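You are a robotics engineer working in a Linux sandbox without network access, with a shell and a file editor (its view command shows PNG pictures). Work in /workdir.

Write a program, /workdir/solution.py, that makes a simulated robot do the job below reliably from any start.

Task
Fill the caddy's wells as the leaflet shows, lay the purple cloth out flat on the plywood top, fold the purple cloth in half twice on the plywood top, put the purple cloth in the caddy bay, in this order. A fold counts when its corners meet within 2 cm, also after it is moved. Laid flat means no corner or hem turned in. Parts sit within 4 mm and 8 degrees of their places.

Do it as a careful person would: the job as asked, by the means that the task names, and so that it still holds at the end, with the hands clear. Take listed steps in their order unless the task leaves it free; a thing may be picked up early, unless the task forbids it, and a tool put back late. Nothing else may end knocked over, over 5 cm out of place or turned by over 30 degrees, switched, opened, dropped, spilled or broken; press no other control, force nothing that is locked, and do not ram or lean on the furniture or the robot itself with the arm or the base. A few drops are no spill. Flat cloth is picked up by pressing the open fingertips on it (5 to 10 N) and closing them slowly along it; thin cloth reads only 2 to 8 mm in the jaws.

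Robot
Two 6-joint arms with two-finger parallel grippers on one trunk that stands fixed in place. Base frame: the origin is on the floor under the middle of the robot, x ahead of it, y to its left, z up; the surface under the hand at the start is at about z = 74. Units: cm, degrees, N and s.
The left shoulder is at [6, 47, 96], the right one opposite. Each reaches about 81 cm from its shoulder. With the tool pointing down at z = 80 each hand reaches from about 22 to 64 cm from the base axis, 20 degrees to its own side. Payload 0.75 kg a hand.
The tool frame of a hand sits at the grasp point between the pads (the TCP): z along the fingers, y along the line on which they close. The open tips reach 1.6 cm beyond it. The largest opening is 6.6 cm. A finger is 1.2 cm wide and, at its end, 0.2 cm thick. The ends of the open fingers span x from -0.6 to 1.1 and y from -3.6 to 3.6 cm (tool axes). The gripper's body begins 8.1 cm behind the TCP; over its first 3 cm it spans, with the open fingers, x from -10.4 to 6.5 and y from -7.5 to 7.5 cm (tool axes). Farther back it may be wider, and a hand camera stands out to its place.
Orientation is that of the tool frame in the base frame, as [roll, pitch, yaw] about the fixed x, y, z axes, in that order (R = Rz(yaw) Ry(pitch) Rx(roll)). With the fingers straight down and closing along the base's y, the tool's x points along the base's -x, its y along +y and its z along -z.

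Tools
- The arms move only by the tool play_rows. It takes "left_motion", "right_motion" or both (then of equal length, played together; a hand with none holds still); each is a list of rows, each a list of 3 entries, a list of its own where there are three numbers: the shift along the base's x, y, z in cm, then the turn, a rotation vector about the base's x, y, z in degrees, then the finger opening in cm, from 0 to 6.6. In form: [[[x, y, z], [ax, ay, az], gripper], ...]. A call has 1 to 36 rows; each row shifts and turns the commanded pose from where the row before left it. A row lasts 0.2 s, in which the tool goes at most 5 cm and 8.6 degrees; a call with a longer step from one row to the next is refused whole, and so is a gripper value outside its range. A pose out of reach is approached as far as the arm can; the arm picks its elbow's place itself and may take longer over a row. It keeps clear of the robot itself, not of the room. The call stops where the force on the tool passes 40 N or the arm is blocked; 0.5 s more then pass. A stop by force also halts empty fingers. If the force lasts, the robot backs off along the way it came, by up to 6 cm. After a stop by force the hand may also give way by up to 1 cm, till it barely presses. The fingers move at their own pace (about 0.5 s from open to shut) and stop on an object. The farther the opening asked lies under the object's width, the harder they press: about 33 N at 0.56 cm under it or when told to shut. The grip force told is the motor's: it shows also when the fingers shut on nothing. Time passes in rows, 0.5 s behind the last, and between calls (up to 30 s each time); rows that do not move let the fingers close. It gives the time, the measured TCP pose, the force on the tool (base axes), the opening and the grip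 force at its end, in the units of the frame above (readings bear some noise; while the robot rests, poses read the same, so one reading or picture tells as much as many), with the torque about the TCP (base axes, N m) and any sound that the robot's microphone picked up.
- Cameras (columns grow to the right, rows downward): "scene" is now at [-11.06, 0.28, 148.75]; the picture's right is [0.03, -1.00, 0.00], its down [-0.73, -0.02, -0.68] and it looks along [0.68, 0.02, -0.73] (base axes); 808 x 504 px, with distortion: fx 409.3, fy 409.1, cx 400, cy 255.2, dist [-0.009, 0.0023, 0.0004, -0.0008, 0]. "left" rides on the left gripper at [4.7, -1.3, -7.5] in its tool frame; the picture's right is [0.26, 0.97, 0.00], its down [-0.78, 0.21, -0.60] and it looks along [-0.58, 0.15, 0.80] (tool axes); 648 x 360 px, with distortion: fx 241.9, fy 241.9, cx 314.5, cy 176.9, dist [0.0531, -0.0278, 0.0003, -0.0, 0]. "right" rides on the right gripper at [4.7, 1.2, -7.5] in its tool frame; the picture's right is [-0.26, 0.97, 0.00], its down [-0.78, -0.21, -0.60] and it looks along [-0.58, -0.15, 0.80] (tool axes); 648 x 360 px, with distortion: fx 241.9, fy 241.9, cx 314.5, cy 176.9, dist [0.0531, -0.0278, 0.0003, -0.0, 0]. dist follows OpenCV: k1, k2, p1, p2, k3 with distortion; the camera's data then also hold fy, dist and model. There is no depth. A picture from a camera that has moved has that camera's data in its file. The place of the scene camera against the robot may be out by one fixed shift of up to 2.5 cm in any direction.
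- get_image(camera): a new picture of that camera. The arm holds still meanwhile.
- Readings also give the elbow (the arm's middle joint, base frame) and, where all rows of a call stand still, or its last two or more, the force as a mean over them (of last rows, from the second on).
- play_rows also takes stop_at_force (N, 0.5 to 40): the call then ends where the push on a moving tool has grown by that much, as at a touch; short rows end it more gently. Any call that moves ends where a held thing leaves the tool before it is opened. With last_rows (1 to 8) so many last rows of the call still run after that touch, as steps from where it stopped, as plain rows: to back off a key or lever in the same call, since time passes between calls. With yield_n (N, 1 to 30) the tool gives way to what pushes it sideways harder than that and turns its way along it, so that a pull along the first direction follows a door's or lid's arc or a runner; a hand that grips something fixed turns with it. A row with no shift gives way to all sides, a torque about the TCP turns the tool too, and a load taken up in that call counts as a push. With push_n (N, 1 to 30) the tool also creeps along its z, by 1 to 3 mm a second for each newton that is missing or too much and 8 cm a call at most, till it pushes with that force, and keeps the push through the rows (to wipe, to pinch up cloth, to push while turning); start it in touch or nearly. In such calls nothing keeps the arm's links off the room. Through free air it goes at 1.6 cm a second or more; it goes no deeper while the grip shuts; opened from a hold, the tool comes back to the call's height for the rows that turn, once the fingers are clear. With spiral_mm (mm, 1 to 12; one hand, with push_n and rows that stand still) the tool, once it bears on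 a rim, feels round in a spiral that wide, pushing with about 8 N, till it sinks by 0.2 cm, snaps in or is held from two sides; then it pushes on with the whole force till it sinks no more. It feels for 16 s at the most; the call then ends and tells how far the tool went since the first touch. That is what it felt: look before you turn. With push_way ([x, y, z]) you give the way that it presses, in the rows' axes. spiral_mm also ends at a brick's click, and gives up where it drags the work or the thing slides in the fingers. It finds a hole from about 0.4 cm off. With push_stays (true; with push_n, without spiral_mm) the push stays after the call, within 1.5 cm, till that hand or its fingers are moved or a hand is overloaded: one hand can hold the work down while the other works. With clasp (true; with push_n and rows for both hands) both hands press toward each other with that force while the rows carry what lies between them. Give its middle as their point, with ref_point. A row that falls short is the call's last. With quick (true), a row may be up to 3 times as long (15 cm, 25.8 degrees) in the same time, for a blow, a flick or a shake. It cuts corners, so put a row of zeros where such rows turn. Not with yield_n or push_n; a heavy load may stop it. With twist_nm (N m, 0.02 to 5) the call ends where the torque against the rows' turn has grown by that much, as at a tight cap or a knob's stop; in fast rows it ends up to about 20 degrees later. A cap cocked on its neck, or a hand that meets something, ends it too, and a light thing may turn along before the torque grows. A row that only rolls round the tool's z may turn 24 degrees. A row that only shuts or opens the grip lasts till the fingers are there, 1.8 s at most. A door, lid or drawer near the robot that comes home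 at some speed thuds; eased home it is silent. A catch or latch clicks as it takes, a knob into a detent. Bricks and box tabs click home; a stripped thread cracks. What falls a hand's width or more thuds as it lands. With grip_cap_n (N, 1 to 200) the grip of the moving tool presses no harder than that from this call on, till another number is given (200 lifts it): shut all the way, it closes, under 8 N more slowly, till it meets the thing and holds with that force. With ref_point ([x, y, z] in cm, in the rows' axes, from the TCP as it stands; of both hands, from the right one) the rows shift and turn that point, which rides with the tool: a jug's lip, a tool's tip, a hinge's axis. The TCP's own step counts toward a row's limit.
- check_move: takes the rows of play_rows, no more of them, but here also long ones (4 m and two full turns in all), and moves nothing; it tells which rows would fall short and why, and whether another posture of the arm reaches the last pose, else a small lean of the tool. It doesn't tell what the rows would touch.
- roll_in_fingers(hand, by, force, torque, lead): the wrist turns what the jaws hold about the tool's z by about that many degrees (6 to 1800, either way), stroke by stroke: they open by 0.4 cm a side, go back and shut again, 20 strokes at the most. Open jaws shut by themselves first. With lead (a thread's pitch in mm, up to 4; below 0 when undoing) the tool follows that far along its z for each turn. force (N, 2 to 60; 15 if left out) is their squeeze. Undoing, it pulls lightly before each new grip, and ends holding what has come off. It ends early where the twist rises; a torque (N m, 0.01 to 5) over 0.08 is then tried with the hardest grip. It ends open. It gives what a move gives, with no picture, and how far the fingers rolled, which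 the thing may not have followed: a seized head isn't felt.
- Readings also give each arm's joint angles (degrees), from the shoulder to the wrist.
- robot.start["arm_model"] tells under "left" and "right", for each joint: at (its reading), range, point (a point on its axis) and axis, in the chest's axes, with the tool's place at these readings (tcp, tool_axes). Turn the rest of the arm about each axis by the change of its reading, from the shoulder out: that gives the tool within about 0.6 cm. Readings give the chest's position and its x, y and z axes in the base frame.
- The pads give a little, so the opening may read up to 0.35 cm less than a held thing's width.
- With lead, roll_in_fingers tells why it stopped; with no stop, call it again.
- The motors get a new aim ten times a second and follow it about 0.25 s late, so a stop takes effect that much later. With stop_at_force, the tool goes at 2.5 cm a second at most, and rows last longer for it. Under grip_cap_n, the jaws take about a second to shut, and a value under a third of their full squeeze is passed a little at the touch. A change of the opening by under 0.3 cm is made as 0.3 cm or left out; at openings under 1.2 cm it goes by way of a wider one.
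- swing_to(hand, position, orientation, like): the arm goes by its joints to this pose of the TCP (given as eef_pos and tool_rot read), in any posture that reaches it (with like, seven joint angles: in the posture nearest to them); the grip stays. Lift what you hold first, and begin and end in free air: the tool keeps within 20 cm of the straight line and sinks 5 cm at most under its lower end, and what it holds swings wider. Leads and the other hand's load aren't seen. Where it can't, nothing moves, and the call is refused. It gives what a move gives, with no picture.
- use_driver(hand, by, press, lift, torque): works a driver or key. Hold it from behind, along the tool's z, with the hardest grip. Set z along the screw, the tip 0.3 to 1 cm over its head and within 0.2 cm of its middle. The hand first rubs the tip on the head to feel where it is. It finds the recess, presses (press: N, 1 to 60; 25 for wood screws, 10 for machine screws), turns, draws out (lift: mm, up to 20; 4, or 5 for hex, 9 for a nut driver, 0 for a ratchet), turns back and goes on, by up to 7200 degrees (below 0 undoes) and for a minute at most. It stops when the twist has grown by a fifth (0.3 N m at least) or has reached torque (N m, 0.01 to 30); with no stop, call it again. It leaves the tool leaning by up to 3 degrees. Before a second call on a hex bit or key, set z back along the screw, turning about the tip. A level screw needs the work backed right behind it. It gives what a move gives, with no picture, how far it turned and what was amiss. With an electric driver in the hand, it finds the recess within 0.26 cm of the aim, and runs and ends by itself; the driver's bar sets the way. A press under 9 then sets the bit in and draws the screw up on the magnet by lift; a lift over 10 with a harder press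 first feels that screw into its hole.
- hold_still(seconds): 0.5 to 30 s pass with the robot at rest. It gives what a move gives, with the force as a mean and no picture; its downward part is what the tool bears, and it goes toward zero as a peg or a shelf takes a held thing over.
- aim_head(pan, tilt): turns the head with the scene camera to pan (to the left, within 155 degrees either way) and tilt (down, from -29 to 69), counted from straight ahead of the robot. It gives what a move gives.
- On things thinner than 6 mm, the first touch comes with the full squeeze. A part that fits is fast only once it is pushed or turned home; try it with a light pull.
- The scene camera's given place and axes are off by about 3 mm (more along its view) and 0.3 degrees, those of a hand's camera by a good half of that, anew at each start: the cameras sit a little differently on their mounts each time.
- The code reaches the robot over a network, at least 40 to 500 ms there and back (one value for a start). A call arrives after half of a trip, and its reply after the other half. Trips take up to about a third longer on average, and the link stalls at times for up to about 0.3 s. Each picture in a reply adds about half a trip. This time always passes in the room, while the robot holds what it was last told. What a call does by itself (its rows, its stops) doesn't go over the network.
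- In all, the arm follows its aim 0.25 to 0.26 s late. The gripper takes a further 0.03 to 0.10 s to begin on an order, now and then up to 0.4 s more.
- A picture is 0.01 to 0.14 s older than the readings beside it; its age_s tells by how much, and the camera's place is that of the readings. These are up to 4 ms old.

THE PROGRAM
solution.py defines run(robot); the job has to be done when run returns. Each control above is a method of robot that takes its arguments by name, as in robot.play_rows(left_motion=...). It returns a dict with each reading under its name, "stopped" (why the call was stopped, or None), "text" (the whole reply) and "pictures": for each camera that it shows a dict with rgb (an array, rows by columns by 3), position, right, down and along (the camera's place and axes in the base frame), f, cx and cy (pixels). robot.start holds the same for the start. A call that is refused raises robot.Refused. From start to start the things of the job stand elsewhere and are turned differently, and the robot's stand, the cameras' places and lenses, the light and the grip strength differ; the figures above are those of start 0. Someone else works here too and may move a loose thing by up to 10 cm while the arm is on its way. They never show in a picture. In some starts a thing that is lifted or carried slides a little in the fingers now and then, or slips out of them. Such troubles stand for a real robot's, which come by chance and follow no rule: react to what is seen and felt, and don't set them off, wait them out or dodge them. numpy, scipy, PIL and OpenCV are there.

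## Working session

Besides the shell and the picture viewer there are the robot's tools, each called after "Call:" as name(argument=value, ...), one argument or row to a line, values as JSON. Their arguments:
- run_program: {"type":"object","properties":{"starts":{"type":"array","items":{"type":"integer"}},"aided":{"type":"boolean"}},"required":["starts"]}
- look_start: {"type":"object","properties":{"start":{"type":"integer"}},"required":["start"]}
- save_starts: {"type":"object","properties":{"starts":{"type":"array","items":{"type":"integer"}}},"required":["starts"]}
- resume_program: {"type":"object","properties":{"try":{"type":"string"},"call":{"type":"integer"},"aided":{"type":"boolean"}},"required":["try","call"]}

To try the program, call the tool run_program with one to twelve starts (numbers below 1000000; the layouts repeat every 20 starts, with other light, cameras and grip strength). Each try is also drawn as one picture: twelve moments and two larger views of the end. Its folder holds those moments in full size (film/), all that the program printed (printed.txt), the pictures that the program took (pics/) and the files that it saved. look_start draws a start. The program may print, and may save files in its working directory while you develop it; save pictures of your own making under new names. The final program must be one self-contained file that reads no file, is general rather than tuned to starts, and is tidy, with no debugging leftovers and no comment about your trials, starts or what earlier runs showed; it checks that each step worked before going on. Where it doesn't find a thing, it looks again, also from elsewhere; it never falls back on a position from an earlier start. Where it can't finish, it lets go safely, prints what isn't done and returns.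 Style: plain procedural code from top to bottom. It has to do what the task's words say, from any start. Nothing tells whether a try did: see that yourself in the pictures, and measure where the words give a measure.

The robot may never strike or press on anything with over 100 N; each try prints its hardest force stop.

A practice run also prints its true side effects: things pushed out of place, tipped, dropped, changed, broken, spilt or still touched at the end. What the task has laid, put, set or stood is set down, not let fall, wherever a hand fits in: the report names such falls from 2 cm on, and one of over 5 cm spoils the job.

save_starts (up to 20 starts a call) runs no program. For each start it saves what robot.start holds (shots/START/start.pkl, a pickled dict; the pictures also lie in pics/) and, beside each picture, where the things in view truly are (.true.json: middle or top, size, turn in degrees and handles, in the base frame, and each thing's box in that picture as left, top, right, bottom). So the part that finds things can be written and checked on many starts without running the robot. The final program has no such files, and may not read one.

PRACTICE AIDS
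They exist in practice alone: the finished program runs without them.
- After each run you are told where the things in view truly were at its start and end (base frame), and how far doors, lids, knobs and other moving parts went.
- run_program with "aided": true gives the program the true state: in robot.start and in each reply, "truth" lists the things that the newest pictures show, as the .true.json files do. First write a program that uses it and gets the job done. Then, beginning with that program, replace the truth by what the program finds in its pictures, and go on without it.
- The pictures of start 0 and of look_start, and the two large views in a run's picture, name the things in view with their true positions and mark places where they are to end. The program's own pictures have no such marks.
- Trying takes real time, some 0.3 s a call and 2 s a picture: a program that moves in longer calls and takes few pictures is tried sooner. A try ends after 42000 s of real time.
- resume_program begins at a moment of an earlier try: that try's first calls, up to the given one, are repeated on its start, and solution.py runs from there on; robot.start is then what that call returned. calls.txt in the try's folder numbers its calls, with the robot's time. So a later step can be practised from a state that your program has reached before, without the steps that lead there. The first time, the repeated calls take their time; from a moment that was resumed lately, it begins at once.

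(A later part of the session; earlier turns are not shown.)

```bash
cd /workdir && cat src/flatten.py src/fold.py src/main.py
```

```text
# ------------------------------------------------- laying the cloth out flat

# Drawn along the top, the cloth rolls off the flaps that lie under its trailing side by this share of the way.
UNROLLING = 0.38
HOLD_INSET, ROOM_SIZE = 2.5, (100, 130)
ROOM_CORNER = np.array([0.0, -30.0])


def as_complex(points):
    return np.asarray(points, float) @ [1, 1j]


def room_maps(job, in_view=True):
    """Over a grid of the top: by how much each place is out of bounds for the cloth, and for the fingers that draw it."""
    points = lattice(range(ROOM_SIZE[0]), range(ROOM_SIZE[1]), [0]) + at_height(ROOM_CORNER, job["table"])
    hidden = 0 if in_view else job["top"][:, 0].min() + 2.5 - near_edge(job)
    edge, leaflet = inside_top(job, points + [hidden, 0, 0]), leaflet_distance(job, points)
    caddy = box_distance(caddy_local(job, points)[:, :2], -np.array(CADDY_HALF), CADDY_HALF)
    reach = np.linalg.norm((points - SHOULDER["left"])[:, :2], axis=1)
    parts = box_distance(caddy_local(job, points)[:, :2], (BAY_END, -CADDY_HALF[1]), CADDY_HALF)
    for_cloth = np.max([0.5 - edge, 1.5 - caddy, 2.5 - leaflet], 0)
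    for_fingers = np.max([4.5 - edge, 4 - caddy, 7 - parts, 7 - leaflet, reach - 65, 25 - reach, NEAREST_X - points[:, 0]], 0)
    return [np.maximum(excess, 0).reshape(ROOM_SIZE) for excess in (for_cloth, for_fingers)]


def excess_at(room, places):
    x, y = places.real - ROOM_CORNER[0] + 0.5, places.imag - ROOM_CORNER[1] + 0.5
    return room[np.clip(x.astype(int), 0, ROOM_SIZE[0] - 1), np.clip(y.astype(int), 0, ROOM_SIZE[1] - 1)]


def holds_on(outline):
    """Places near the cloth's rim for a finger, and for every fifth degree sixteen of them that would push little cloth ahead."""
    places = outline - HOLD_INSET * normals_of(outline, 8)
    places = np.vstack([places[::3]] + [tip["xy"] + direction(tip["inward"]) * HOLD_INSET / math.sin(math.radians(max(tip["angle"], 50) / 2))
                                        for tip in tips_of(outline) for _ in range(3)])
    places = places[depths_in(outline, places) > HOLD_INSET - 0.5]
    ways = np.array([direction(way) for way in range(0, 360, 5)])
    ahead = depths_in(outline[::4], (places[:, None] + 7.5 * ways).reshape(-1, 2)).reshape(-1, len(ways))
    pushed = ndimage.maximum_filter1d(ahead, 17, mode="wrap")
    table = []
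    for way, excess in zip(ways, pushed.T):
        fit = np.flatnonzero(excess <= max(0, excess.min()))
        fit = fit[np.argsort(places[fit] @ turned(way, 90))]
        table.append(fit[np.linspace(0, len(fit) - 1, 16).round().astype(int)])
    return places, np.array(table)


def cloth_model(job, outline, was_flat, within=1.2):
    """The cloth as the planner sees it: rim points with their normals and what they lack, and holds, all from its middle.

    The robot's platform hides the near strip of the top; a cloth that was flat is taken to be so there."""
    seen = (outline[:, 0] > PLATFORM[1][0] + 6) | (inside_top(job, outline) > 1.2)
    squares = squares_for(outline, seen)
    lacks = np.array([ndimage.uniform_filter1d(lacks_of(outline, *square), 3, mode="wrap") for square in squares])
    lack = np.where(lacks.max(0) > np.where(seen, within, 12 if was_flat else 2), lacks.max(0), 0)
    if not lack.any():
        corners = box_corners(*squares[0], (CLOTH_SIDE, CLOTH_SIDE))
        outline = np.linspace(corners, np.roll(corners, -1, 0), 120, endpoint=False, axis=1).reshape(-1, 2)
        lack, lacks = np.zeros(len(outline)), np.zeros((1, len(outline)))
    middle = middle_of(outline)
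    rank = 10 * lack + np.linalg.norm(outline - middle, axis=1)
    picks = [group[np.argmax(rank[group])] for group in np.array_split(np.arange(len(outline)), 30)]
    places, table = holds_on(outline)
    rim, normal, holds = as_complex(outline[picks] - middle), as_complex(normals_of(outline)[picks]), as_complex(places - middle)
    under = (rim - holds[:, None]) / normal
    over_flap = np.abs(under - np.clip(under.real, 0, lacks[0, picks])) < 1.8
    pinned = (over_flap & (lacks[0, picks] > 2)) @ ((normal[:, None] / normal).real > 0.7)
    return {"middle": as_complex(middle), "square": squares[0], "lacks": lack, "rim": rim, "normal": normal, "lack": lack[picks],
            "holds": holds, "table": table, "beside": np.argmin(np.abs(under), 1), "unrolling": UNROLLING * np.where(pinned, 0.3, 1),
            "spread": 11.5 * (area_of(outline) / CLOTH_SIDE ** 2) ** 0.25}


def tried_slides(cloth, rooms, goal, period, plans):
    """The cost of each plan of three slides (heading against the cloth, choice of hold, length), and each slide's ends and spin."""
    count = len(plans)
    middle, spin = np.full(count, cloth["middle"]), np.ones(count, complex)
    opened, cost, ends = np.zeros((count, len(cloth["rim"]))), np.zeros(count), []
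    wanted = np.where(cloth["lack"] > 0, 1.2 * cloth["lack"] + 1.2, 0)
    for weight, (way, choice, length) in zip((1, 1, 2), plans.transpose(1, 2, 0)):
        index = cloth["table"][np.round(way / 5).astype(int) % 72, np.clip(choice * 16, 0, 15).astype(int)]
        length = np.where(length > 2, length, 0)
        rim = cloth["rim"] + cloth["normal"] * np.minimum(opened, cloth["lack"])
        hold = cloth["holds"][index] + (rim - cloth["rim"])[np.arange(count), cloth["beside"][index]]
        pull, start = spin * np.exp(1j * np.radians(way)), middle + spin * hold
        off, first, travel = np.angle(spin * hold / pull), spin, 0
        for share in (1 / 3, 2 / 3, 1):
            before, facing = middle[:, None] + spin[:, None] * rim, spin[:, None] * cloth["normal"]
            swung = 2 * np.arctan(np.tan(off / 2) * np.exp(-share * length * np.abs(hold) / (np.abs(hold) ** 2 + cloth["spread"] ** 2)))
            finger, spin = start + pull * length * share, first * np.exp(1j * (swung - off))
            middle = finger - spin * hold
            after = middle[:, None] + spin[:, None] * rim
            travel = travel - ((after - before) * facing.conj()).real
            outside = excess_at(rooms[0], after).max(1)
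            cost += 0.15 * outside + 0.15 * outside ** 2 + 10 * (length > 0) * excess_at(rooms[1], finger)
        opened += cloth["unrolling"][index] * np.maximum(travel - 3, 0)
        left = np.sqrt(np.maximum(wanted - opened, 0)).sum(1)
        astray = (np.abs(middle + spin * (as_complex(cloth["square"][0]) - cloth["middle"]) - as_complex(goal[0]))
                  + 0.3 * np.abs(wrap(cloth["square"][1] + np.degrees(np.angle(spin)) - goal[1], period)))
        cost += (length > 0) * (0.5 + 0.02 * length + 10 * excess_at(rooms[1], start))
        cost += weight * (left + 0.02 * astray) if wanted.any() else astray * (0.1 if weight == 1 else 1.0)
        ends.append(np.c_[start, finger, spin])
    return cost + 1000 * (plans[:, 0, 2] <= 2), ends


def best_slide(job, cloth, goal, period=90):
    """Start, end and spin of the first slide of the best plan, which is bred from random ones."""
    rooms, chance = room_maps(job, cloth["lacks"].any()), np.random.default_rng(int(10 * job["time"]))
    plans = chance.random((15000, 3, 3)) * [360, 1, 40] - [0, 0, 4]
    plans[::2, 2, 2] = plans[::4, 1, 2] = 0
    for width in (1.0, 1.0, 0.7, 0.7, 0.5, 0.3, 0.2, 0.1):
        parents = plans[np.argsort(tried_slides(cloth, rooms, goal, period, plans)[0])[:int(30 + 400 * width)]]
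        plans = parents[chance.integers(len(parents), size=5000)]
        plans += chance.normal(size=plans.shape) * [20, 0.25, 5] * width * (chance.random((5000, 3, 1)) < 0.7)
        fresh = chance.random((5000, 3)) < 0.15 * width
        plans[fresh] = chance.random((fresh.sum(), 3)) * [360, 1, 40] - [0, 0, 4]
        plans = np.vstack([parents, plans])
    cost, ends = tried_slides(cloth, rooms, goal, period, plans)
    job["plan"] = [e[np.argmin(cost)] for e in ends]  # DEV
    note("plan", cost.min(), [e.round(0).tolist() for e in job["plan"]])
    start, end, spin = ends[0][np.argmin(cost)]
    return np.array([start.real, start.imag]), np.array([end.real, end.imag]), np.angle(spin, deg=True)


def closer_tip(job, tip):
    """The tip of the cloth as the left hand's camera sees it; None if there is none near its place."""
    rot = pinch_rot(job, "left", tip["xy"], tip["inward"], range(0, 360, 30))[1]
    outline, seen, _ = close_outline(job, "left", tip["xy"], 21, rot)
    tips = [(np.linalg.norm(near["xy"] - tip["xy"]) + abs(wrap(near["inward"] - tip["inward"])) / 20 + near["angle"] / 50, near)
            for near in (tips_of(outline, 3, 150) if seen.any() else []) if seen[near["index"]]]
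    cost, near = min(tips, key=lambda choice: choice[0], default=(np.inf, None))
    note("closer", cost, near and near["xy"] - tip["xy"])
    return near if cost < 12 else None


def pinch_tip(job, tip):
    """Pinch the cloth just inside a tip, wider and farther in each time. Gives the hand's orientation if it holds, else None."""
    inward = direction(tip["inward"])
    cost, rot = pinch_rot(job, "left", tip["xy"] + 3 * inward, tip["inward"], range(0, 360, 15))
    for opening in (4.6, 5.6, FULL_OPEN) if cost < 90 else ():
        pose = tip_pose(job, tip["xy"] + inward * (opening / 2 + 0.6), 0, rot)
        move(job, "left", [raised(pose, 4), raised(pose, 0.2)], opening, step=3)
        if gather(job, ["left"], 6):
            return rot
        move(job, "left", [raised(pose, 3)])
    move(job, "left", [raised(aimed_pose(job, "left"), 6)], FULL_OPEN)
    return None


def hang_and_lay(job, tip):
    """Lift the cloth by a tip till it hangs free, and draw it out on the top with its flaps underneath. Gives where the tip was left."""
    tip = closer_tip(job, tip)
    rot = None if tip is None else pinch_tip(job, tip)
    if rot is None:
        return None
    azimuth = wrap(180 + heading(-rot[:, 0]) - tip["inward"])
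    way = direction(0 if abs(azimuth) <= 90 else 180)
    laying = tool_rot(wrap(azimuth, 180))
    middle = np.array([np.clip(job["top"][:, 0].min() + 24, 47, 53), job["top"][:, 1].max() - 15])
    path = [reaching_pose(job, "left", fingertips(job, "left")[:2], 16, rot)]
    path += [reaching_pose(job, "left", middle + way * far, height, laying) for far, height in ((-23.5, 39), (-4.5, 21), (14.5, 3), (17.5, 1))]
    note("lay", way, middle, [round(joint_margin(joints_at(job, "left", *p))) for p in path])
    held = carry(job, {"left": path}, step=4.2)
    let_go(job, ["left"], way, 3.5)
    return middle + 17.5 * way if held else None


def best_tip(job, outline, last, aside):
    """The tip to lift the cloth by: sharp, within reach, and far from where it was last held or else from its middle.

    With aside, it is the one farthest from the cloth's longest chord instead."""
    anchor = middle_of(outline) - 3 if last is None else last
    room, tips = room_maps(job)[1], tips_of(outline, bluntest=175)
    first = outline[np.argmax(np.linalg.norm(outline - middle_of(outline), axis=1))]
    across = turned(unit(outline[np.argmax(np.linalg.norm(outline - first, axis=1))] - first), 90)
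    return max(tips, key=lambda tip: (2 * abs((tip["xy"] - first) @ across) if aside else np.linalg.norm(tip["xy"] - anchor))
               - tip["angle"] / 20 - 3 * excess_at(room, as_complex([tip["xy"] + 3 * direction(tip["inward"])]))[0])


def tuck_of(outline, lacks, aim):
    """Of the stretches of the rim that are turned in, the one that faces most nearly toward aim: its heading, middle and width."""
    normals, ways = as_complex(normals_of(outline)), np.arange(0, 360, 3)
    shares = np.exp(-(wrap(np.angle(normals, deg=True) - ways[:, None]) / 15) ** 2) * lacks ** 2
    weights = shares.sum(1)
    peaks = np.flatnonzero((weights == ndimage.maximum_filter1d(weights, 15, mode="wrap")) & (weights > 0.4 * weights.max()))
    share = shares[peaks[np.argmin(np.abs(wrap(ways[peaks] - aim)))]]
    facing, middle = np.angle(share @ normals, deg=True), middle_of(outline)
    far = np.average(outline - middle, 0, share) @ direction(facing)
    return facing, middle + far * direction(facing), lacks[share > 0.2 * share.max()].max()


def open_over_edge(job, outline, aim):
    """Bring a tucked stretch of the rim to the top's left edge, let it drop open there, and draw the cloth back over the edge."""
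    x = max(near_edge(job) + 24, 46)
    goal = np.array([x, left_edge(job, x) - 5])
    for _ in range(7):
        cloth = cloth_model(job, outline, False, 0.8)
        if not cloth["lack"].any():
            return
        aim, place, width = tuck_of(outline, cloth["lacks"], aim)
        note("tuck", aim, place, width, "goal", goal)
        if abs(wrap(aim - 90)) < 22 and np.linalg.norm(place - goal) < 6.5:
            start = place - direction(aim) * (np.clip(width, 2, 7) + 6.1)
            end = np.array([place[0], goal[1] + 5 - 2.3])
            shove(job, start, aim - 90, wrap(90 - aim), end, np.clip(width - 1, 4, 6))
            opposite = end - [0, np.max((start - outline) @ direction(aim)) - 4]
            slide(job, opposite, opposite - [0, 20])
            return
        start, end, spin = best_slide(job, dict(cloth, lack=0 * cloth["lack"], square=(place, aim)), (goal, 90), 360)
        slide(job, start, end)
        aim, outline = aim + spin, look_at_cloth(job)
        if outline is None:
            return
        _see(job, area_of(outline) / 900, 0, -1)  # DEV


def comb_corner(job, corner, inward):
    """Hold the cloth down with one fingertip inside a curled corner, and sweep the other out over it. Gives whether it is in reach."""
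    spot = corner + 5.0 * direction(inward)
    cost, rot = pinch_rot(job, "left", spot, inward + 90, (0, 180))
    note("comb", corner, inward, cost)
    if cost > 90 or excess_at(room_maps(job)[1], as_complex([spot]))[0] > 2:
        return False
    pose = tip_pose(job, spot, 0.2, rot_vec(4 * at_height(direction(inward + 90), 0)) @ rot)
    cross_to(job, "left", raised(pose, 7), 0)
    _flaps(job, "comb 0", ["left"], inward, True)  # DEV
    move(job, "left", [raised(pose, 2), pose], step=2.5)
    stroke(job, ["left"], 6, FULL_OPEN, -FULL_OPEN / 2 * direction(inward))
    _flaps(job, "comb 1", ["left"], inward, True)  # DEV
    pose = aimed_pose(job, "left")
    move(job, "left", [raised(pose, 3), raised(pose, 8)])
    _flaps(job, "comb 2", ["left"], inward, True)  # DEV
    return True


def creased_corner(outline, cloth):
    """The corner at which the cloth lacks a little, and the direction into the cloth from it; None if that isn't what it lacks."""
    corners = box_corners(*cloth["square"], (CLOTH_SIDE - 0.6,) * 2)
    distances = np.linalg.norm(corners - outline[np.argmax(cloth["lacks"])], axis=1)
    corner = corners[np.argmin(distances)]
    return (corner, heading(cloth["square"][0] - corner)) if distances.min() < 7 and cloth["lacks"].max() < 3.0 else None


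def lay_flat(job, goal):
    """Open the cloth out and bring it to where it can be folded. Gives its middle and yaw there, or None."""
    least, idle, lays, last, lack, cures, leeway = np.inf, 0, 0, None, np.inf, 0, 9
    for _ in range(70):
        if job["time"] > DEV_LIMIT: return None  # DEV
        outline = look_at_cloth(job)
        if outline is None:
            return None
        share = area_of(outline) / CLOTH_SIDE ** 2
        span = 2 * cv2.minEnclosingCircle(outline.astype(np.float32))[1]
        _see(job, share, span, idle)  # DEV
        stuck = idle >= (2 if share < 0.55 else 3 if share < 0.76 else 7)
        if stuck or share < 0.28 or (0 <= lays < 3 and share < 0.55 and span < 37):
            last = hang_and_lay(job, best_tip(job, outline, last, stuck and share < 0.6))
            least, idle, lays, lack, cures = np.inf, 0, max(lays, 0) + 1, np.inf, 0
            continue
        cloth = cloth_model(job, outline, lack == 0, 1.6 if lack == 0 else min(1.1 + 0.12 * cures, 1.35))
        lack = np.sqrt(cloth["lack"]).sum()
        note("lack", lack, cloth["lack"].max(), cloth["square"])
        if lack == 0:
            note("place", cloth["square"][0] - goal[0], cloth["square"][1], place_cost(job, *cloth["square"]), goal[2], leeway)
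            if place_cost(job, *cloth["square"]) < goal[2] + leeway:
                return cloth["square"]
            leeway = min(leeway + 2, 25)
        idle = 0 if lack < (0.88 if share > 0.6 else 0.94) * least or lack == 0 else idle + 1
        least, lays, last = min(least, lack), -1, None
        if idle >= (1 if cures else 2) and share > 0.76 and cloth["lack"].max() < (10.5 if share > 0.82 else 6.5):
            corner = creased_corner(outline, cloth) if cures % 2 == 0 else None
            if not (corner and comb_corner(job, *corner)):
                open_over_edge(job, outline, -90 if cures else 90)
            cures += 1
        else:
            slide(job, *best_slide(job, cloth, goal)[:2])
    return None


# --------------------------------------------------------- folding the cloth

# A cloth pinched on its line of symmetry hangs folded in half, and stays so when it is drawn out along the top.
HALF = CLOTH_SIDE / 2
SIDES = {"left": 1, "right": -1}
# The way of the fingertips in such a lay: how far short of its end, and how high.
LAYING = ((23.5, 16.6), (22.5, 14.3), (13, 11.6), (8, 7.6), (3.2, 3.5), (1.2, 1.9), (0, 0.9))
# A narrow pinch raises a single sharp ridge. A pressing hand tips forward, so the pinch is set a little beyond the middle.
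PINCH_OPENING, PINCH_LEAD = 4.1, {"left": 0.25, "right": 0.35}


def hem_pinches(job, middle, yaw):
    """For each hand the cost and the orientation of a pinch at the middle of the hem on its side."""
    return {hand: pinch_rot(job, hand, middle + direction(yaw + 90) * side * (HALF - 1.5), yaw + 90, (0, -8, 8, -16))
            for hand, side in SIDES.items()}


def place_cost(job, middle, yaw):
    corners = np.c_[box_corners(middle, yaw, (CLOTH_SIDE, CLOTH_SIDE)), [job["table"]] * 4]
    hem = np.linspace(corners[2], corners[3], 12)
    return (sum(cost for cost, _ in hem_pinches(job, middle, yaw).values()) + 0.3 * abs(yaw)
            + 3 * max(0, near_edge(job) - corners[:, 0].min()) ** 2 + 0.5 * max(0, job["top"][:, 0].min() + 1 - corners[:, 0].min())
            + 20 * max(0, 1 - caddy_distance(job, hem).min()))


def folding_place(job):
    """The middle and yaw at which the flat cloth is best reached by both hands, with a little room for error, and its cost."""
    first = np.array([near_edge(job) - 1, caddy_point(job["caddy"], 0, CADDY_HALF[1], 0)[1]]) + HALF
    costs = {(x, y): place_cost(job, first + (x, y), 0) for x in range(-1, 11) for y in range(1, 8)}
    spots = [(np.mean([costs[x + dx, y + dy] for dx in (-1, 0, 1) for dy in (-1, 0, 1)]), x, y) for x in range(10) for y in range(2, 7)]
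    _, x, y = min(spots)
    return first + (x, y), 0.0, costs[x, y]


def edge_along(points, axis, expected, across, span):
    """Where on an axis an edge lies, read within span of a place across it, from the points nearest to that; nan if it isn't seen."""
    off = np.abs(points[:, 1 - axis] - across)
    near = np.flatnonzero((np.abs(points[:, axis] - expected) < 2.0) & (off < span))
    return np.median(points[near[np.argsort(off[near])[:32]], axis]) if len(near) >= 8 else np.nan


def hem_middle(job, hand, middle, yaw, rot):
    """The place for this hand's pinch, between the near and the far hem as its own camera sees them; None if it doesn't."""
    side = SIDES[hand]
    outline, seen, _ = close_outline(job, hand, middle + direction(yaw + 90) * (1.5 + side * 11.5), 28, rot)
    points = turned(outline[seen] - middle, -yaw)
    near, far = (edge_along(points, 0, end * (HALF - 0.3), side * 12, 16) for end in (-1, 1))
    hems = np.array([edge_along(points, 1, side * HALF, end * 6, 6) for end in (-1, 1)])
    note("hem", hand, near, far, hems, "width", far - near)
    if not (np.isfinite(far - near) and np.isfinite(hems).any()):
        return None
    return middle + turned([(near + far) / 2 + PINCH_LEAD[hand], np.nanmean(hems) - side * (1.2 + 1.2 * abs(rot[2, 0]))], yaw)


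def pinch_hems(job, middle, yaw, rots):
    """Pinch the middles of the left and the right hem. Gives the two places, or None."""
    spots = {hand: hem_middle(job, hand, middle, yaw, rots[hand]) for hand in ("right", "left")}
    if any(spot is None for spot in spots.values()):
        return None
    _spots(job, spots)  # DEV
    empty, places = list(HANDS), {}
    for force in (10, 16):
        touch_down(job, {hand: tip_pose(job, spots[hand], 0, rots[hand]) for hand in empty}, PINCH_OPENING, 0.12)
        gather(job, empty, force)
        _flaps(job, "gathered 1", HANDS, yaw)  # DEV
        places |= {hand: (spots[hand] + fingertips(job, hand)[:2]) / 2 for hand in empty}
        lift_off(job, {hand: tip_pose(job, places[hand], 1.5, rots[hand]) for hand in empty})
        _flaps(job, "tent 1", HANDS, yaw)  # DEV
        empty = [hand for hand in HANDS if not holds_cloth(job, [hand])]
        if not empty:
            return places
    let_go(job, HANDS, np.zeros(2), FULL_OPEN)
    return None


def fold_once(job, middle, yaw):
    """Fold the flat cloth in half with both hands. Gives whether they held it to the end."""
    rots = {hand: rot for hand, (_, rot) in hem_pinches(job, middle, yaw).items()}
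    spots = pinch_hems(job, middle, yaw, rots)
    held = spots is not None
    if held:
        line = spots["left"] - spots["right"]
        centre, half = (spots["left"] + spots["right"]) / 2, np.linalg.norm(line) / 2 + 0.15
        end = np.array([max(NEAREST_X + 1.5 + abs(rots["right"][2, 0]), near_edge(job) + 1.5), centre[1] + 1])
        stops = [(centre, heading(line), LAYING[0][1])] + [(end + [short, 0], 90, height) for short, height in LAYING]
        paths = {hand: [reaching_pose(job, hand, xy + side * half * direction(along), height, rot_z(along - heading(line)) @ rots[hand])
                        for xy, along, height in stops] for hand, side in SIDES.items()}
        held = carry(job, {hand: path[:3] for hand, path in paths.items()}, step=2.8, rest=1)
        _flaps(job, "hang 1", HANDS, 0)  # DEV
        held = held and carry(job, {hand: path[3:] for hand, path in paths.items()}, step=2.2, rest=1)
        _flaps(job, "laid 1", HANDS, 0)  # DEV
        let_go(job, HANDS, 0.8 * direction(180), 2.0)
    park(job, "right")
    return held


# ------------------------------------------------------------ the whole job


def measures(box, least, most):
    note("measures", box and box[2])
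    return box is not None and np.all(box[2] > least) and np.all(box[2] < most)


def fold_twice(job, middle, yaw):
    """Fold the flat cloth in half and, if its layers have come out even, once more. Gives its box then, or None."""
    _gaps(job, "flat")  # DEV
    strip = box_on_top(job) if fold_once(job, middle, yaw) else None
    _gaps(job, "fold1")  # DEV
    if strip: note('STRIP', box_from_above(job, strip)[0])  # DEV
    box = fold_again(job, strip) if measures(strip, (13.3, 28.3), (15.7, 30.9)) else None
    box = box and measured_box(job, box)[0]
    _gaps(job, "fold2")  # DEV
    return box


def fold_and_stow(job):
    """Lay the cloth flat, fold it and put it in the bay, beginning anew where a step goes wrong. Gives what isn't done."""
    undone, box = "the cloth is not laid flat, folded and put in the bay", None
    for _ in range(6):
        park(job, "left")
        track_caddy(job, scene_look(job))
        quarters = 0
        if not measures(box, 12.5, 17.5):
            flat = lay_flat(job, folding_place(job))
            note("FLAT", flat)
            if flat is None:
                break
            undone, box, quarters = "the cloth is not folded and put in the bay", fold_twice(job, *flat), 2
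        if measures(box, 12.5, 17.5):
            if put_in_bay(job, box, quarters):
                if not settle_in_bay(job, box[2]):
                    return "the folded cloth doesn't lie well in the bay"
                return None if measures(box, 13.3, 16.3) else "the corners of the cloth in the bay may not meet"
            undone, box = "the folded cloth is not in the bay", box_on_top(job)
    return undone


def do_job(job):
    """Gives what isn't done, or None."""
    move_together(job, {hand: [(PARK[hand], tool_rot(0))] for hand in HANDS}, step=4.8, turn=8)
    if not find_caddy(job):
        return "nothing is done, for the caddy wasn't found"
    if job["robot"].truth: _shift(job)  # DEV
    for hand in HANDS:
        if not any(calibrate(job, hand) for _ in range(2)):
            return f"nothing is done, for the {hand} hand couldn't see the caddy"
        park(job, hand)
    if job["v"]["skip"]: job["seated"] = set(PARTS)  # DEV
    if not fill_wells(job):
        return "the cloth is untouched, and these parts are not in their wells: " + ", ".join(sorted(set(PARTS) - job["seated"]))
    park(job, "right")
    return fold_and_stow(job)


def run(robot):
    robot = _Spy(robot)  # DEV
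    job = new_job(robot)
    job["v"] = _variant(job)  # DEV
    try:
        undone = do_job(job)
        for hand in HANDS:
            park(job, hand)
    except robot.Refused as refusal:
        undone = f"the job was broken off, for a move was refused ({refusal})"
    print("Not done: " + undone if undone else "Done.")
    note("END", undone); _gaps(job, "end")
```

```bash
cd /workdir && cat src/packet.py src/dev.py
```

```text
# -------------------------------------- the second fold, and into the bay

# All layers of a folded cloth are held only by their faces, where they stand out over the top's left edge.
HEM_OVERHANG, JAWS_OUT, FACE_LEAN, FACE_OPENING = 2.0, 0.25, 75, 6.0
# The upper half is laid so much longer than the lower, for it creeps back when the cloth is carried.
UPPER_LEAD = 0.35
# The way of the fingertips in the second fold: as shares of their reach from its line, along and up, and the tool's lean.
TURNING = ((0.8, 0.27, 50), (0.5, 0.55, 25), (0.0, 0.82, -5), (-0.5, 0.62, -35), (-0.88, 0.28, -45))
# How far right of the bay's middle the folded cloth's edge is seen when it lies in the middle.
SEEN_IN_BAY = 8.65


def folded_box(outline):
    """Middle, yaw (within 45 degrees) and the sides along x and y of the rectangle that fits the outline."""
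    yaw = wrap(cv2.minAreaRect(outline.astype(np.float32))[2], 90)
    low, high = np.percentile(turned(outline, -yaw), [4, 96], axis=0)
    return turned((low + high) / 2, yaw), yaw, high - low


def fitted_box(points, box):
    """The box made to fit these points of its rim; a side that they don't show stays where it is."""
    middle, yaw, size = box

    def misses(values, scale):
        local = turned(points - middle, -yaw - values[4])
        gaps = np.c_[values[:2] - local, local - values[2:4]]
        ranked = np.sort(gaps, 1)
        return np.r_[ranked[:, 3] * (ranked[:, 2] < -1.0), 0.3 * scale * (values - np.r_[-size / 2, size / 2, 0])]

    values = np.r_[-size / 2, size / 2, 0]
    for scale in (1.0, 0.3):
        values = least_squares(misses, values, args=(scale,), loss="cauchy", f_scale=scale).x
    return middle + turned((values[:2] + values[2:4]) / 2, yaw + values[4]), yaw + values[4], values[2:4] - values[:2]


def edge_in_hand(job, cam, middle):
    """The y of the top's left edge, as this picture shows it to both sides of the folded cloth."""
    expected, offsets = left_edge(job, middle[0]), np.arange(-3, 3.01, 0.1)
    pixels = project(cam, lattice(middle[0] + np.r_[-13:-9.5:0.3, 9.5:16:0.3], expected + offsets, [job["table"]])).reshape(-1, len(offsets), 2)
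    pixels = pixels[visible(cam, pixels).all(1)]
    if len(pixels) < 8:
        return expected
    woodiness = np.median(sample(tints(cam, 0), pixels) @ unit(WOOD_TINT), 0)
    fall = -ndimage.gaussian_filter1d(woodiness, 2, order=1)[10:-10]
    note("edge", offsets[10 + np.argmax(fall)], fall.max(), len(pixels))
    return expected + offsets[10 + np.argmax(fall)] * (fall.max() > 0.012)


def box_from_above(job, box, azimuth=0):
    """The box of the folded cloth as the left hand's camera sees it, or None; and the picture. Of a strip it sees the open side."""
    outline, seen, cam = close_outline(job, "left", box[0] + [5.0 if box[2][1] > 22 else -0.5, 0], 33, tool_rot(azimuth))
    if seen.sum() < 60:
        return None, cam
    if seen.mean() > 0.9:
        box = folded_box(outline)
    box = fitted_box(outline[seen], box)
    note("box", box, seen.mean())
    return box, cam


def box_on_top(job):
    """The box of the folded cloth as the head sees it, or None."""
    outline = look_at_cloth(job)
    return None if outline is None else folded_box(outline)


def measured_box(job, expected):
    """The box from above and the picture; where the cloth doesn't lie as expected, the head looks for it first."""
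    box, cam = box_from_above(job, expected)
    if box is None or np.abs(box[2] - expected[2]).max() > 2 or np.linalg.norm(box[0] - expected[0]) > 4:
        box = box_on_top(job)
        note("LOOK AGAIN", expected, box)
        if box is not None:
            box, cam = box_from_above(job, box)
    return box, cam


def edge_place(job, box):
    """The place on the top's left edge where the folded cloth is pushed over it."""
    x = max(box[0][0], 35.0, near_edge(job) + 10)
    return np.array([x, left_edge(job, x)])


def hang_over_edge(job, box, quarters, overhang):
    """Turn the folded cloth by so many quarter turns and push its left end over the top's edge. Gives its box there and the edge's y, or None."""
    length, (x, edge) = box[2][1], edge_place(job, box)
    for count in range(-quarters, 4):
        (middle, yaw, size), turns_left = box, max(-count, 0)
        swing, end = 100 * (turns_left > 0), np.array([x, edge + overhang - 7 - 6 * turns_left])
        shove(job, middle + turned([0, length / 2 - 7], yaw + swing), yaw, swing - yaw, end)
        box, cam = measured_box(job, (end + [0, 7 - length / 2], 0.0, size))
        if box is None or abs(box[2][1] - length) > 4:
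            return None
        middle, yaw, size = box
        if turns_left:
            _gaps(job, "turned")  # DEV
            continue
        box = (middle + turned([0, (length - size[1]) / 2], yaw), yaw, np.array([size[0], length]))
        edge = edge_in_hand(job, cam, middle)
        note("overhang", box[0][1] + length / 2 - edge, yaw, "seen", middle[1] + size[1] / 2 - edge); _gaps(job, "shoved")
        if abs(box[0][1] + length / 2 - edge - overhang) < 0.37 + 0.11 * count and abs(yaw) < 4 + count:
            return box, edge
    return None


def face_pose(job, xy, height, yaw, lean, slant):
    """The pose with the fingertips at this place, pointing down and to the right by lean and away from the robot by slant."""
    rot = rot_z(yaw) @ rot_x(-lean) @ tool_rot(0, slant)
    return at_height(xy, job["table"] + height) - rot @ TIP, rot


def below_rim(job, spot, gap, height, yaw, lean, slant):
    """The pose with the lower of the open fingertips this far outside the top's edge, and this high."""
    pos, rot = face_pose(job, spot + [0, gap + 0.5 * abs(math.sin(math.radians(slant)))], height, yaw, lean, slant)
    return pos - rot[:, 1] * FACE_OPENING / 2, rot


def grip_faces(job, spot, *attitude):
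    """Shut the left hand on the cloth that stands out at this spot of the edge, the lower finger rising along the top's side."""
    cross_to(job, "left", below_rim(job, spot, 4, 2.5, *attitude), FACE_OPENING)
    move(job, "left", [below_rim(job, spot, 4, -2.3, *attitude)], step=2.5)
    arrive(job, {"left": below_rim(job, spot, 1.2, -2.3, *attitude)}, 0.25, 2, step=1.5)
    low = below_rim(job, spot, JAWS_OUT, -1.9, *attitude)
    move(job, "left", [low], step=0.6, rest=1)
    _flaps(job, "open", ["left"], attitude[0], True)  # DEV
    drift = face_pose(job, spot + [0, JAWS_OUT], 0.4, *attitude)[0] - low[0]
    play(job, "left", [(drift / 5, np.zeros(3), grip) for grip in (5.0, 4.0, 3.0, 2.0, 1.0)] + still_rows(0, 2), grip_cap_n=200)
    _flaps(job, "shut", ["left"], attitude[0], True)  # DEV
    return THINNEST_HOLD < job["left"]["opening"] < 2.0


def easiest(job, choices, poses_of):
    """The choice whose poses are least awkward for the left hand; each choice begins with its own cost."""
    costs = [choice[0] + sum(max(awkwardness(job, "left", pose, 1.0) - 5, 0) for pose in poses_of(*choice[1:])) for choice in choices]
    note("easiest", min(costs), choices[int(np.argmin(costs))])
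    return choices[int(np.argmin(costs))][1:]


def release_faces(job, way):
    """Open the fingers a little and draw them off the cloth along way, level at first."""
    set_grip(job, "left", job["left"]["opening"] + 1.3)
    pose = aimed_pose(job, "left")
    move(job, "left", [(pose[0] + at_height(way * far, high), pose[1]) for far, high in ((1.5, 0.5), (3.0, 2.5), (3.0, 8))], step=1.5)


def take_by_faces(job, box, quarters, overhang, across, slants):
    """Push the folded cloth over the edge and grip it there, so far across from its middle line. Gives its box and the hand's slant, or None."""
    for turns in (quarters, 0, 0):
        placed = hang_over_edge(job, box, turns, overhang)
        if placed is None:
            return None
        box, edge = placed
        along, line = direction(box[1] + 90), box[0] + turned([across, 0], box[1])
        spot = line + along * (edge - line[1]) / along[1]
        choices = [(0.3 * abs(lean - FACE_LEAN) + 0.1 * slant, lean, slant) for lean in range(45, 81, 5) for slant in slants]
        lean, slant = easiest(job, choices, lambda lean, slant: [below_rim(job, spot, 4, -2.3, box[1], lean, slant)])
        if grip_faces(job, spot, box[1], lean, slant):
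            return box, slant
        release_faces(job, along)
    return None


def resting_corner(job, middle, yaw):
    """Where the head sees the far corner of the strip's right end, in the strip's axes."""
    outline = outline_of(scene_look(job), job["table"] + 0.2)
    points = np.zeros((0, 2)) if outline is None else turned(outline - middle, -yaw)
    return np.array([edge_along(points, 0, HALF / 2, 4 - HALF, 3), edge_along(points, 1, -HALF, 3.5, 3)])


def fold_again(job, box):
    """Turn the strip's left half over onto its right half. Gives the box where it should then lie, or None."""
    taken = take_by_faces(job, box, 0, HEM_OVERHANG, 1.0, (0, 10, 20))
    if taken is None:
        return None
    (middle, yaw, size), slant = taken
    along, tips = direction(yaw + 90), fingertips(job, "left")[:2]
    reach = (tips - middle) @ along
    line, corner = tips - reach * along, resting_corner(job, middle, yaw)
    arc = [face_pose(job, line + along * far * reach, high * reach, yaw, lean, slant) for far, high, lean in TURNING]
    carry(job, {"left": arc[:3]}, step=2.2, rest=1)
    drift = turned(np.nan_to_num(resting_corner(job, middle, yaw) - corner), yaw)
    note("DRIFT", drift); _flaps(job, "arc 2", ["left"], yaw)
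    held = carry(job, {"left": [(pos + at_height(drift, 0), rot) for pos, rot in arc[3:]]}, step=2.2)
    arrive(job, {"left": face_pose(job, line + drift - along * (reach + UPPER_LEAD), 1.5, yaw, TURNING[-1][2], slant)}, 0.25, 2, step=1.5)
    _flaps(job, "laid 2", ["left"], yaw, True)  # DEV
    release_faces(job, -along)
    return (middle + drift - along * HALF / 2, yaw, np.array([size[0], HALF])) if held else None


def bay_middle(job):
    return caddy_point(job["caddy"], (BAY_END + WALL - CADDY_HALF[0]) / 2, 0, 0)[:2]


def leaning_pose(job, xy, height, yaw, lean, slant):
    """A face pose that leans more where the arm's reach demands it."""
    poses = [face_pose(job, xy, height, yaw, more, slant) for more in range(lean, 88, 3)]
    return max(poses, key=lambda pose: min(joint_margin(joints_at(job, "left", *pose)), 1))


def bay_path(job, grip, short, slant):
    """The poses in which the hanging cloth is set down at the bay's right side and laid back; grip is where it is held, from its middle."""
    yaw, hanging = job["caddy"]["yaw"], HALF / 2 + grip[1] - 0.5
    end = bay_middle(job) + turned(grip + [0, short - 1.0], yaw)
    stops = ((12, hanging + 5.5, 12), (12, hanging + 1.2, 12), (7, hanging - 1.5, 20), (3.5, hanging - 4.5, 28), (1, 4.5 + 0.3 * short, 36), (0, 2.0 + 0.5 * short, 42))
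    return [leaning_pose(job, end - direction(yaw + 90) * far, high, yaw, lean, slant) for far, high, lean in stops]


def put_in_bay(job, box, quarters):
    """Take the folded cloth by its open end, so many quarter turns from the left, and lay it in the bay. Gives whether the hand held it."""
    overhang, across = HEM_OVERHANG + 0.2, -1.8
    spot, grip = edge_place(job, box) + [across, 0], np.array([across, box[2][1] / 2 - overhang + JAWS_OUT])
    choices = [(0.1 * abs(slant) + 3 * short + 0.1 * math.degrees(math.asin(-bay_path(job, grip, short, slant)[1][1][1, 2])), short, slant)
               for short in (0, 1, 2, 3) for slant in range(-20, 41, 10)]
    short, slant = easiest(job, choices, lambda *choice: bay_path(job, grip, *choice) + [below_rim(job, spot, 4, -2.3, 0, 50, choice[1])])
    taken = take_by_faces(job, box, quarters, overhang, across, [slant])
    if taken is None:
        return False
    (middle, yaw, _), _ = taken
    along, spot = direction(yaw + 90), fingertips(job, "left")[:2]
    note("grip", grip, turned(spot - middle, -yaw), short, slant)
    track_caddy(job, scene_look(job))
    path = [face_pose(job, spot - along * far, high, yaw, lean, slant) for far, high, lean in ((1.75, 5, 45), (6, 11.5, 22), (12, 18, 12))]
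    laying = bay_path(job, turned(spot - middle, -yaw), short, slant)
    halfway = leaning_pose(job, np.mean([path[-1][0], laying[0][0]], 0)[:2], 18, yaw, 12, slant)
    held = carry(job, {"left": path + [halfway, laying[0]]}, step=3, rest=2)
    _flaps(job, "hung 3", ["left"], 0, True)  # DEV
    held = held and carry(job, {"left": laying[1:3]}, step=1.4, rest=1)
    _flaps(job, "landed 3", ["left"], 0, True)  # DEV
    held = held and carry(job, {"left": laying[3:]}, step=1.6, rest=2)
    _flaps(job, "laid 3", ["left"], 0, True)  # DEV
    release_faces(job, 0.6 * along)
    return held


def settle_in_bay(job, size):
    """Draw the folded cloth off the bay's left wall if it lies on that. Gives whether it then lies in the bay."""
    for tries_left in (2, 1, 0):
        box, _ = box_from_above(job, (bay_middle(job), job["caddy"]["yaw"], size), -90)
        if box is None:
            return False
        right = box[0] - turned([0, box[2][1] / 2], box[1])
        offset = turned(right - bay_middle(job), -job["caddy"]["yaw"]) + [0, SEEN_IN_BAY]
        note("in bay", offset, box); _gaps(job, "bay")
        if not (tries_left and 1.2 < offset[1] < 8):
            break
        park(job, "left")
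        way = direction(job["caddy"]["yaw"] - 90)
        slide(job, right - 2.5 * way, right + (offset[1] - 2.5) * way, "right", 1.3)
        park(job, "right")
    return np.abs(offset).max() < 2.3 and box[2].max() < 18.5


# DEV-ONLY
import pickle as _pickle, time as _time
_REC = []
_T0 = _time.time()
_LOG = [None]
DEV_LIMIT = 380


def note(*a):
    if _LOG[0] is None:
        _LOG[0] = open('log.txt', 'a')
    t = _REC[-1]['t'] if _REC else 0
    print('[%d %.0f %.0f]' % (len([r for r in _REC if r['name'] != 'start']), t, _time.time() - _T0),
          *[np.round(x, 2).tolist() if isinstance(x, (np.ndarray, float, np.floating)) else x for x in a], file=_LOG[0], flush=True)


class _Spy:
    def __init__(self, robot):
        self._r = robot
        self.start = robot.start
        self.Refused = robot.Refused
        self.truth = {}
        self._f = open('rec.pkl', 'wb')
        self._keep('start', {}, robot.start)

    def _keep(self, name, k, r):
        d = {a: b for a, b in r.items() if a != 'pictures'}
        d['pictures'] = {c: {a: b for a, b in p.items() if a != 'rgb'} for c, p in (r.get('pictures') or {}).items()}
        rec = dict(name=name, args=k, reply=d, t=r.get('t', _REC[-1]['t'] if _REC else 0), real=_time.time() - _T0)
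        for t in r.get('truth') or []:
            self.truth[t['name']] = t
        _REC.append(rec)
        _pickle.dump(rec, self._f)
        self._f.flush()

    def __getattr__(self, name):
        fn = getattr(self._r, name)

        def call(**k):
            r = fn(**k)
            self._keep(name, k, r)
            return r
        return call


_NAMES = {'tin': 'wax tin', 'blue': 'pocket lube can', 'green': 'tyre sealant bottle', 'red': 'chrome polish bottle', 'teal': 'visor spray bottle', 'orange': 'touch-up paint bottle', 'white': 'spare bulb case'}


def _shift(job):
    if 'shift' not in job:
        T = job['robot'].truth
        if 'care kit caddy' not in T: return np.zeros(3)
        job['shift'] = job['caddy']['pos'] - at_height(T['care kit caddy']['centre'], 74)
    return job['shift']


def part_error(job, name, pos, rot):
    t = job['robot'].truth.get(_NAMES[name])
    if not t: return None
    return (pos + rot[:, 2] * PARTS[name][-1][2] / 2 - _shift(job) - t['centre']).round(2).tolist(), t['tilt'], round(wrap(heading(rot[:, 0]) - t['yaw'] - 90, part_symmetry(name) or 1e-3))


def well_error(job, name):
    T = job['robot'].truth
    if _NAMES[name] not in T or 'care kit caddy' not in T: return None
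    t, c = T[_NAMES[name]], T['care kit caddy']
    local = rot_z(-c['yaw'] - 90) @ (np.array(t['centre']) - c['centre']) - [*WELLS[name][0], PARTS[name][-1][2] / 2 - 1.1]
    return local.round(2).tolist(), t['tilt'], round(wrap(t['yaw'] - c['yaw'], part_symmetry(name) or 1e-3)), 'caddy', c['centre'][:2], c['yaw']


_LAYOUTS = {0: [45.9, 27.6], 1: [45.6, 29.3], 2: [45.5, 37.0], 3: [39.1, 26.7], 4: [45.1, 33.6], 5: [37.9, 32.3], 6: [42.4, 11.0], 7: [36.8, 22.0], 8: [52.5, 27.5], 9: [46.6, 23.2], 10: [47.3, 30.5], 11: [46.6, 36.1], 12: [46.9, 21.9], 13: [53.2, 22.3], 14: [48.6, 28.3], 15: [36.0, 13.9], 16: [48.1, 30.4], 17: [47.9, 20.8], 18: [43.3, 26.2], 19: [51.8, 28.7]}


def _layout(job):
    t = job['robot'].truth.get('purple cloth')
    return min(_LAYOUTS, key=lambda k: np.linalg.norm(np.subtract(_LAYOUTS[k], t['centre'][:2]))) if t else 0


def _corners(job):
    t = job['robot'].truth.get('purple cloth')
    return None if not t else np.array(t['own_corners']) + _shift(job)


def _see(job, share, span, idle):
    c = _corners(job)
    if c is None: return note('SEE', share, span, idle)
    t = job['robot'].truth['purple cloth']
    note('SEE', share, span, idle, 'open', t['lies_open'], 'top', t['top_z'], c.round(1), 'sides', np.linalg.norm(c - np.roll(c, 1, 0), axis=1).round(1))


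def _spots(job, spots):
    c = _corners(job)
    if c is None: return
    for h, s in spots.items():
        d = np.linalg.norm(c[:, :2] - s, axis=1)
        note('SPOT', h, s, 'to corners', d.round(2))


def _gaps(job, tag):
    c = _corners(job)
    if c is None: return
    note('GAPS', tag, [round(float(np.linalg.norm(c[i] - c[j])), 1) for i, j in ((0, 1), (2, 3), (0, 3), (1, 2), (0, 2), (1, 3))], c.round(1), 'top', job['robot'].truth['purple cloth']['top_z'])


def _peek(job, tag, hands=()):
    for h in hands: hand_look(job, h)
    scene_look(job)
    _gaps(job, tag)
    note('PEEK', tag, [(h, fingertips(job, h).round(1).tolist(), job[h]['opening']) for h in HANDS])


def _closeups(job, hand, xy, yaw, tag):
    rot = pinch_rot(job, hand, xy, yaw, range(0, 360, 15))[1]
    close_outline(job, hand, xy, 22, rot)
    _gaps(job, tag)


def _flaps(job, tag, hands, yaw, look=False):
    if look:
        for h in hands: hand_look(job, h)
        scene_look(job)
    c = _corners(job)
    if c is None: return
    for h in hands:
        tip = fingertips(job, h)
        local = np.c_[turned(c[:, :2] - tip[:2], -yaw), c[:, 2] - 74.1]
        near = np.argsort(np.linalg.norm(local[:, :2], axis=1))[:2] if len(hands) > 1 else range(4)
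        note('FLAPS', tag, h, 'tip', tip.round(1), 'hold', job[h]['opening'], ' '.join('%s%s' % ('ABCD'[k], local[k].round(1).tolist()) for k in sorted(near)), 'top', job['robot'].truth['purple cloth']['top_z'])
```

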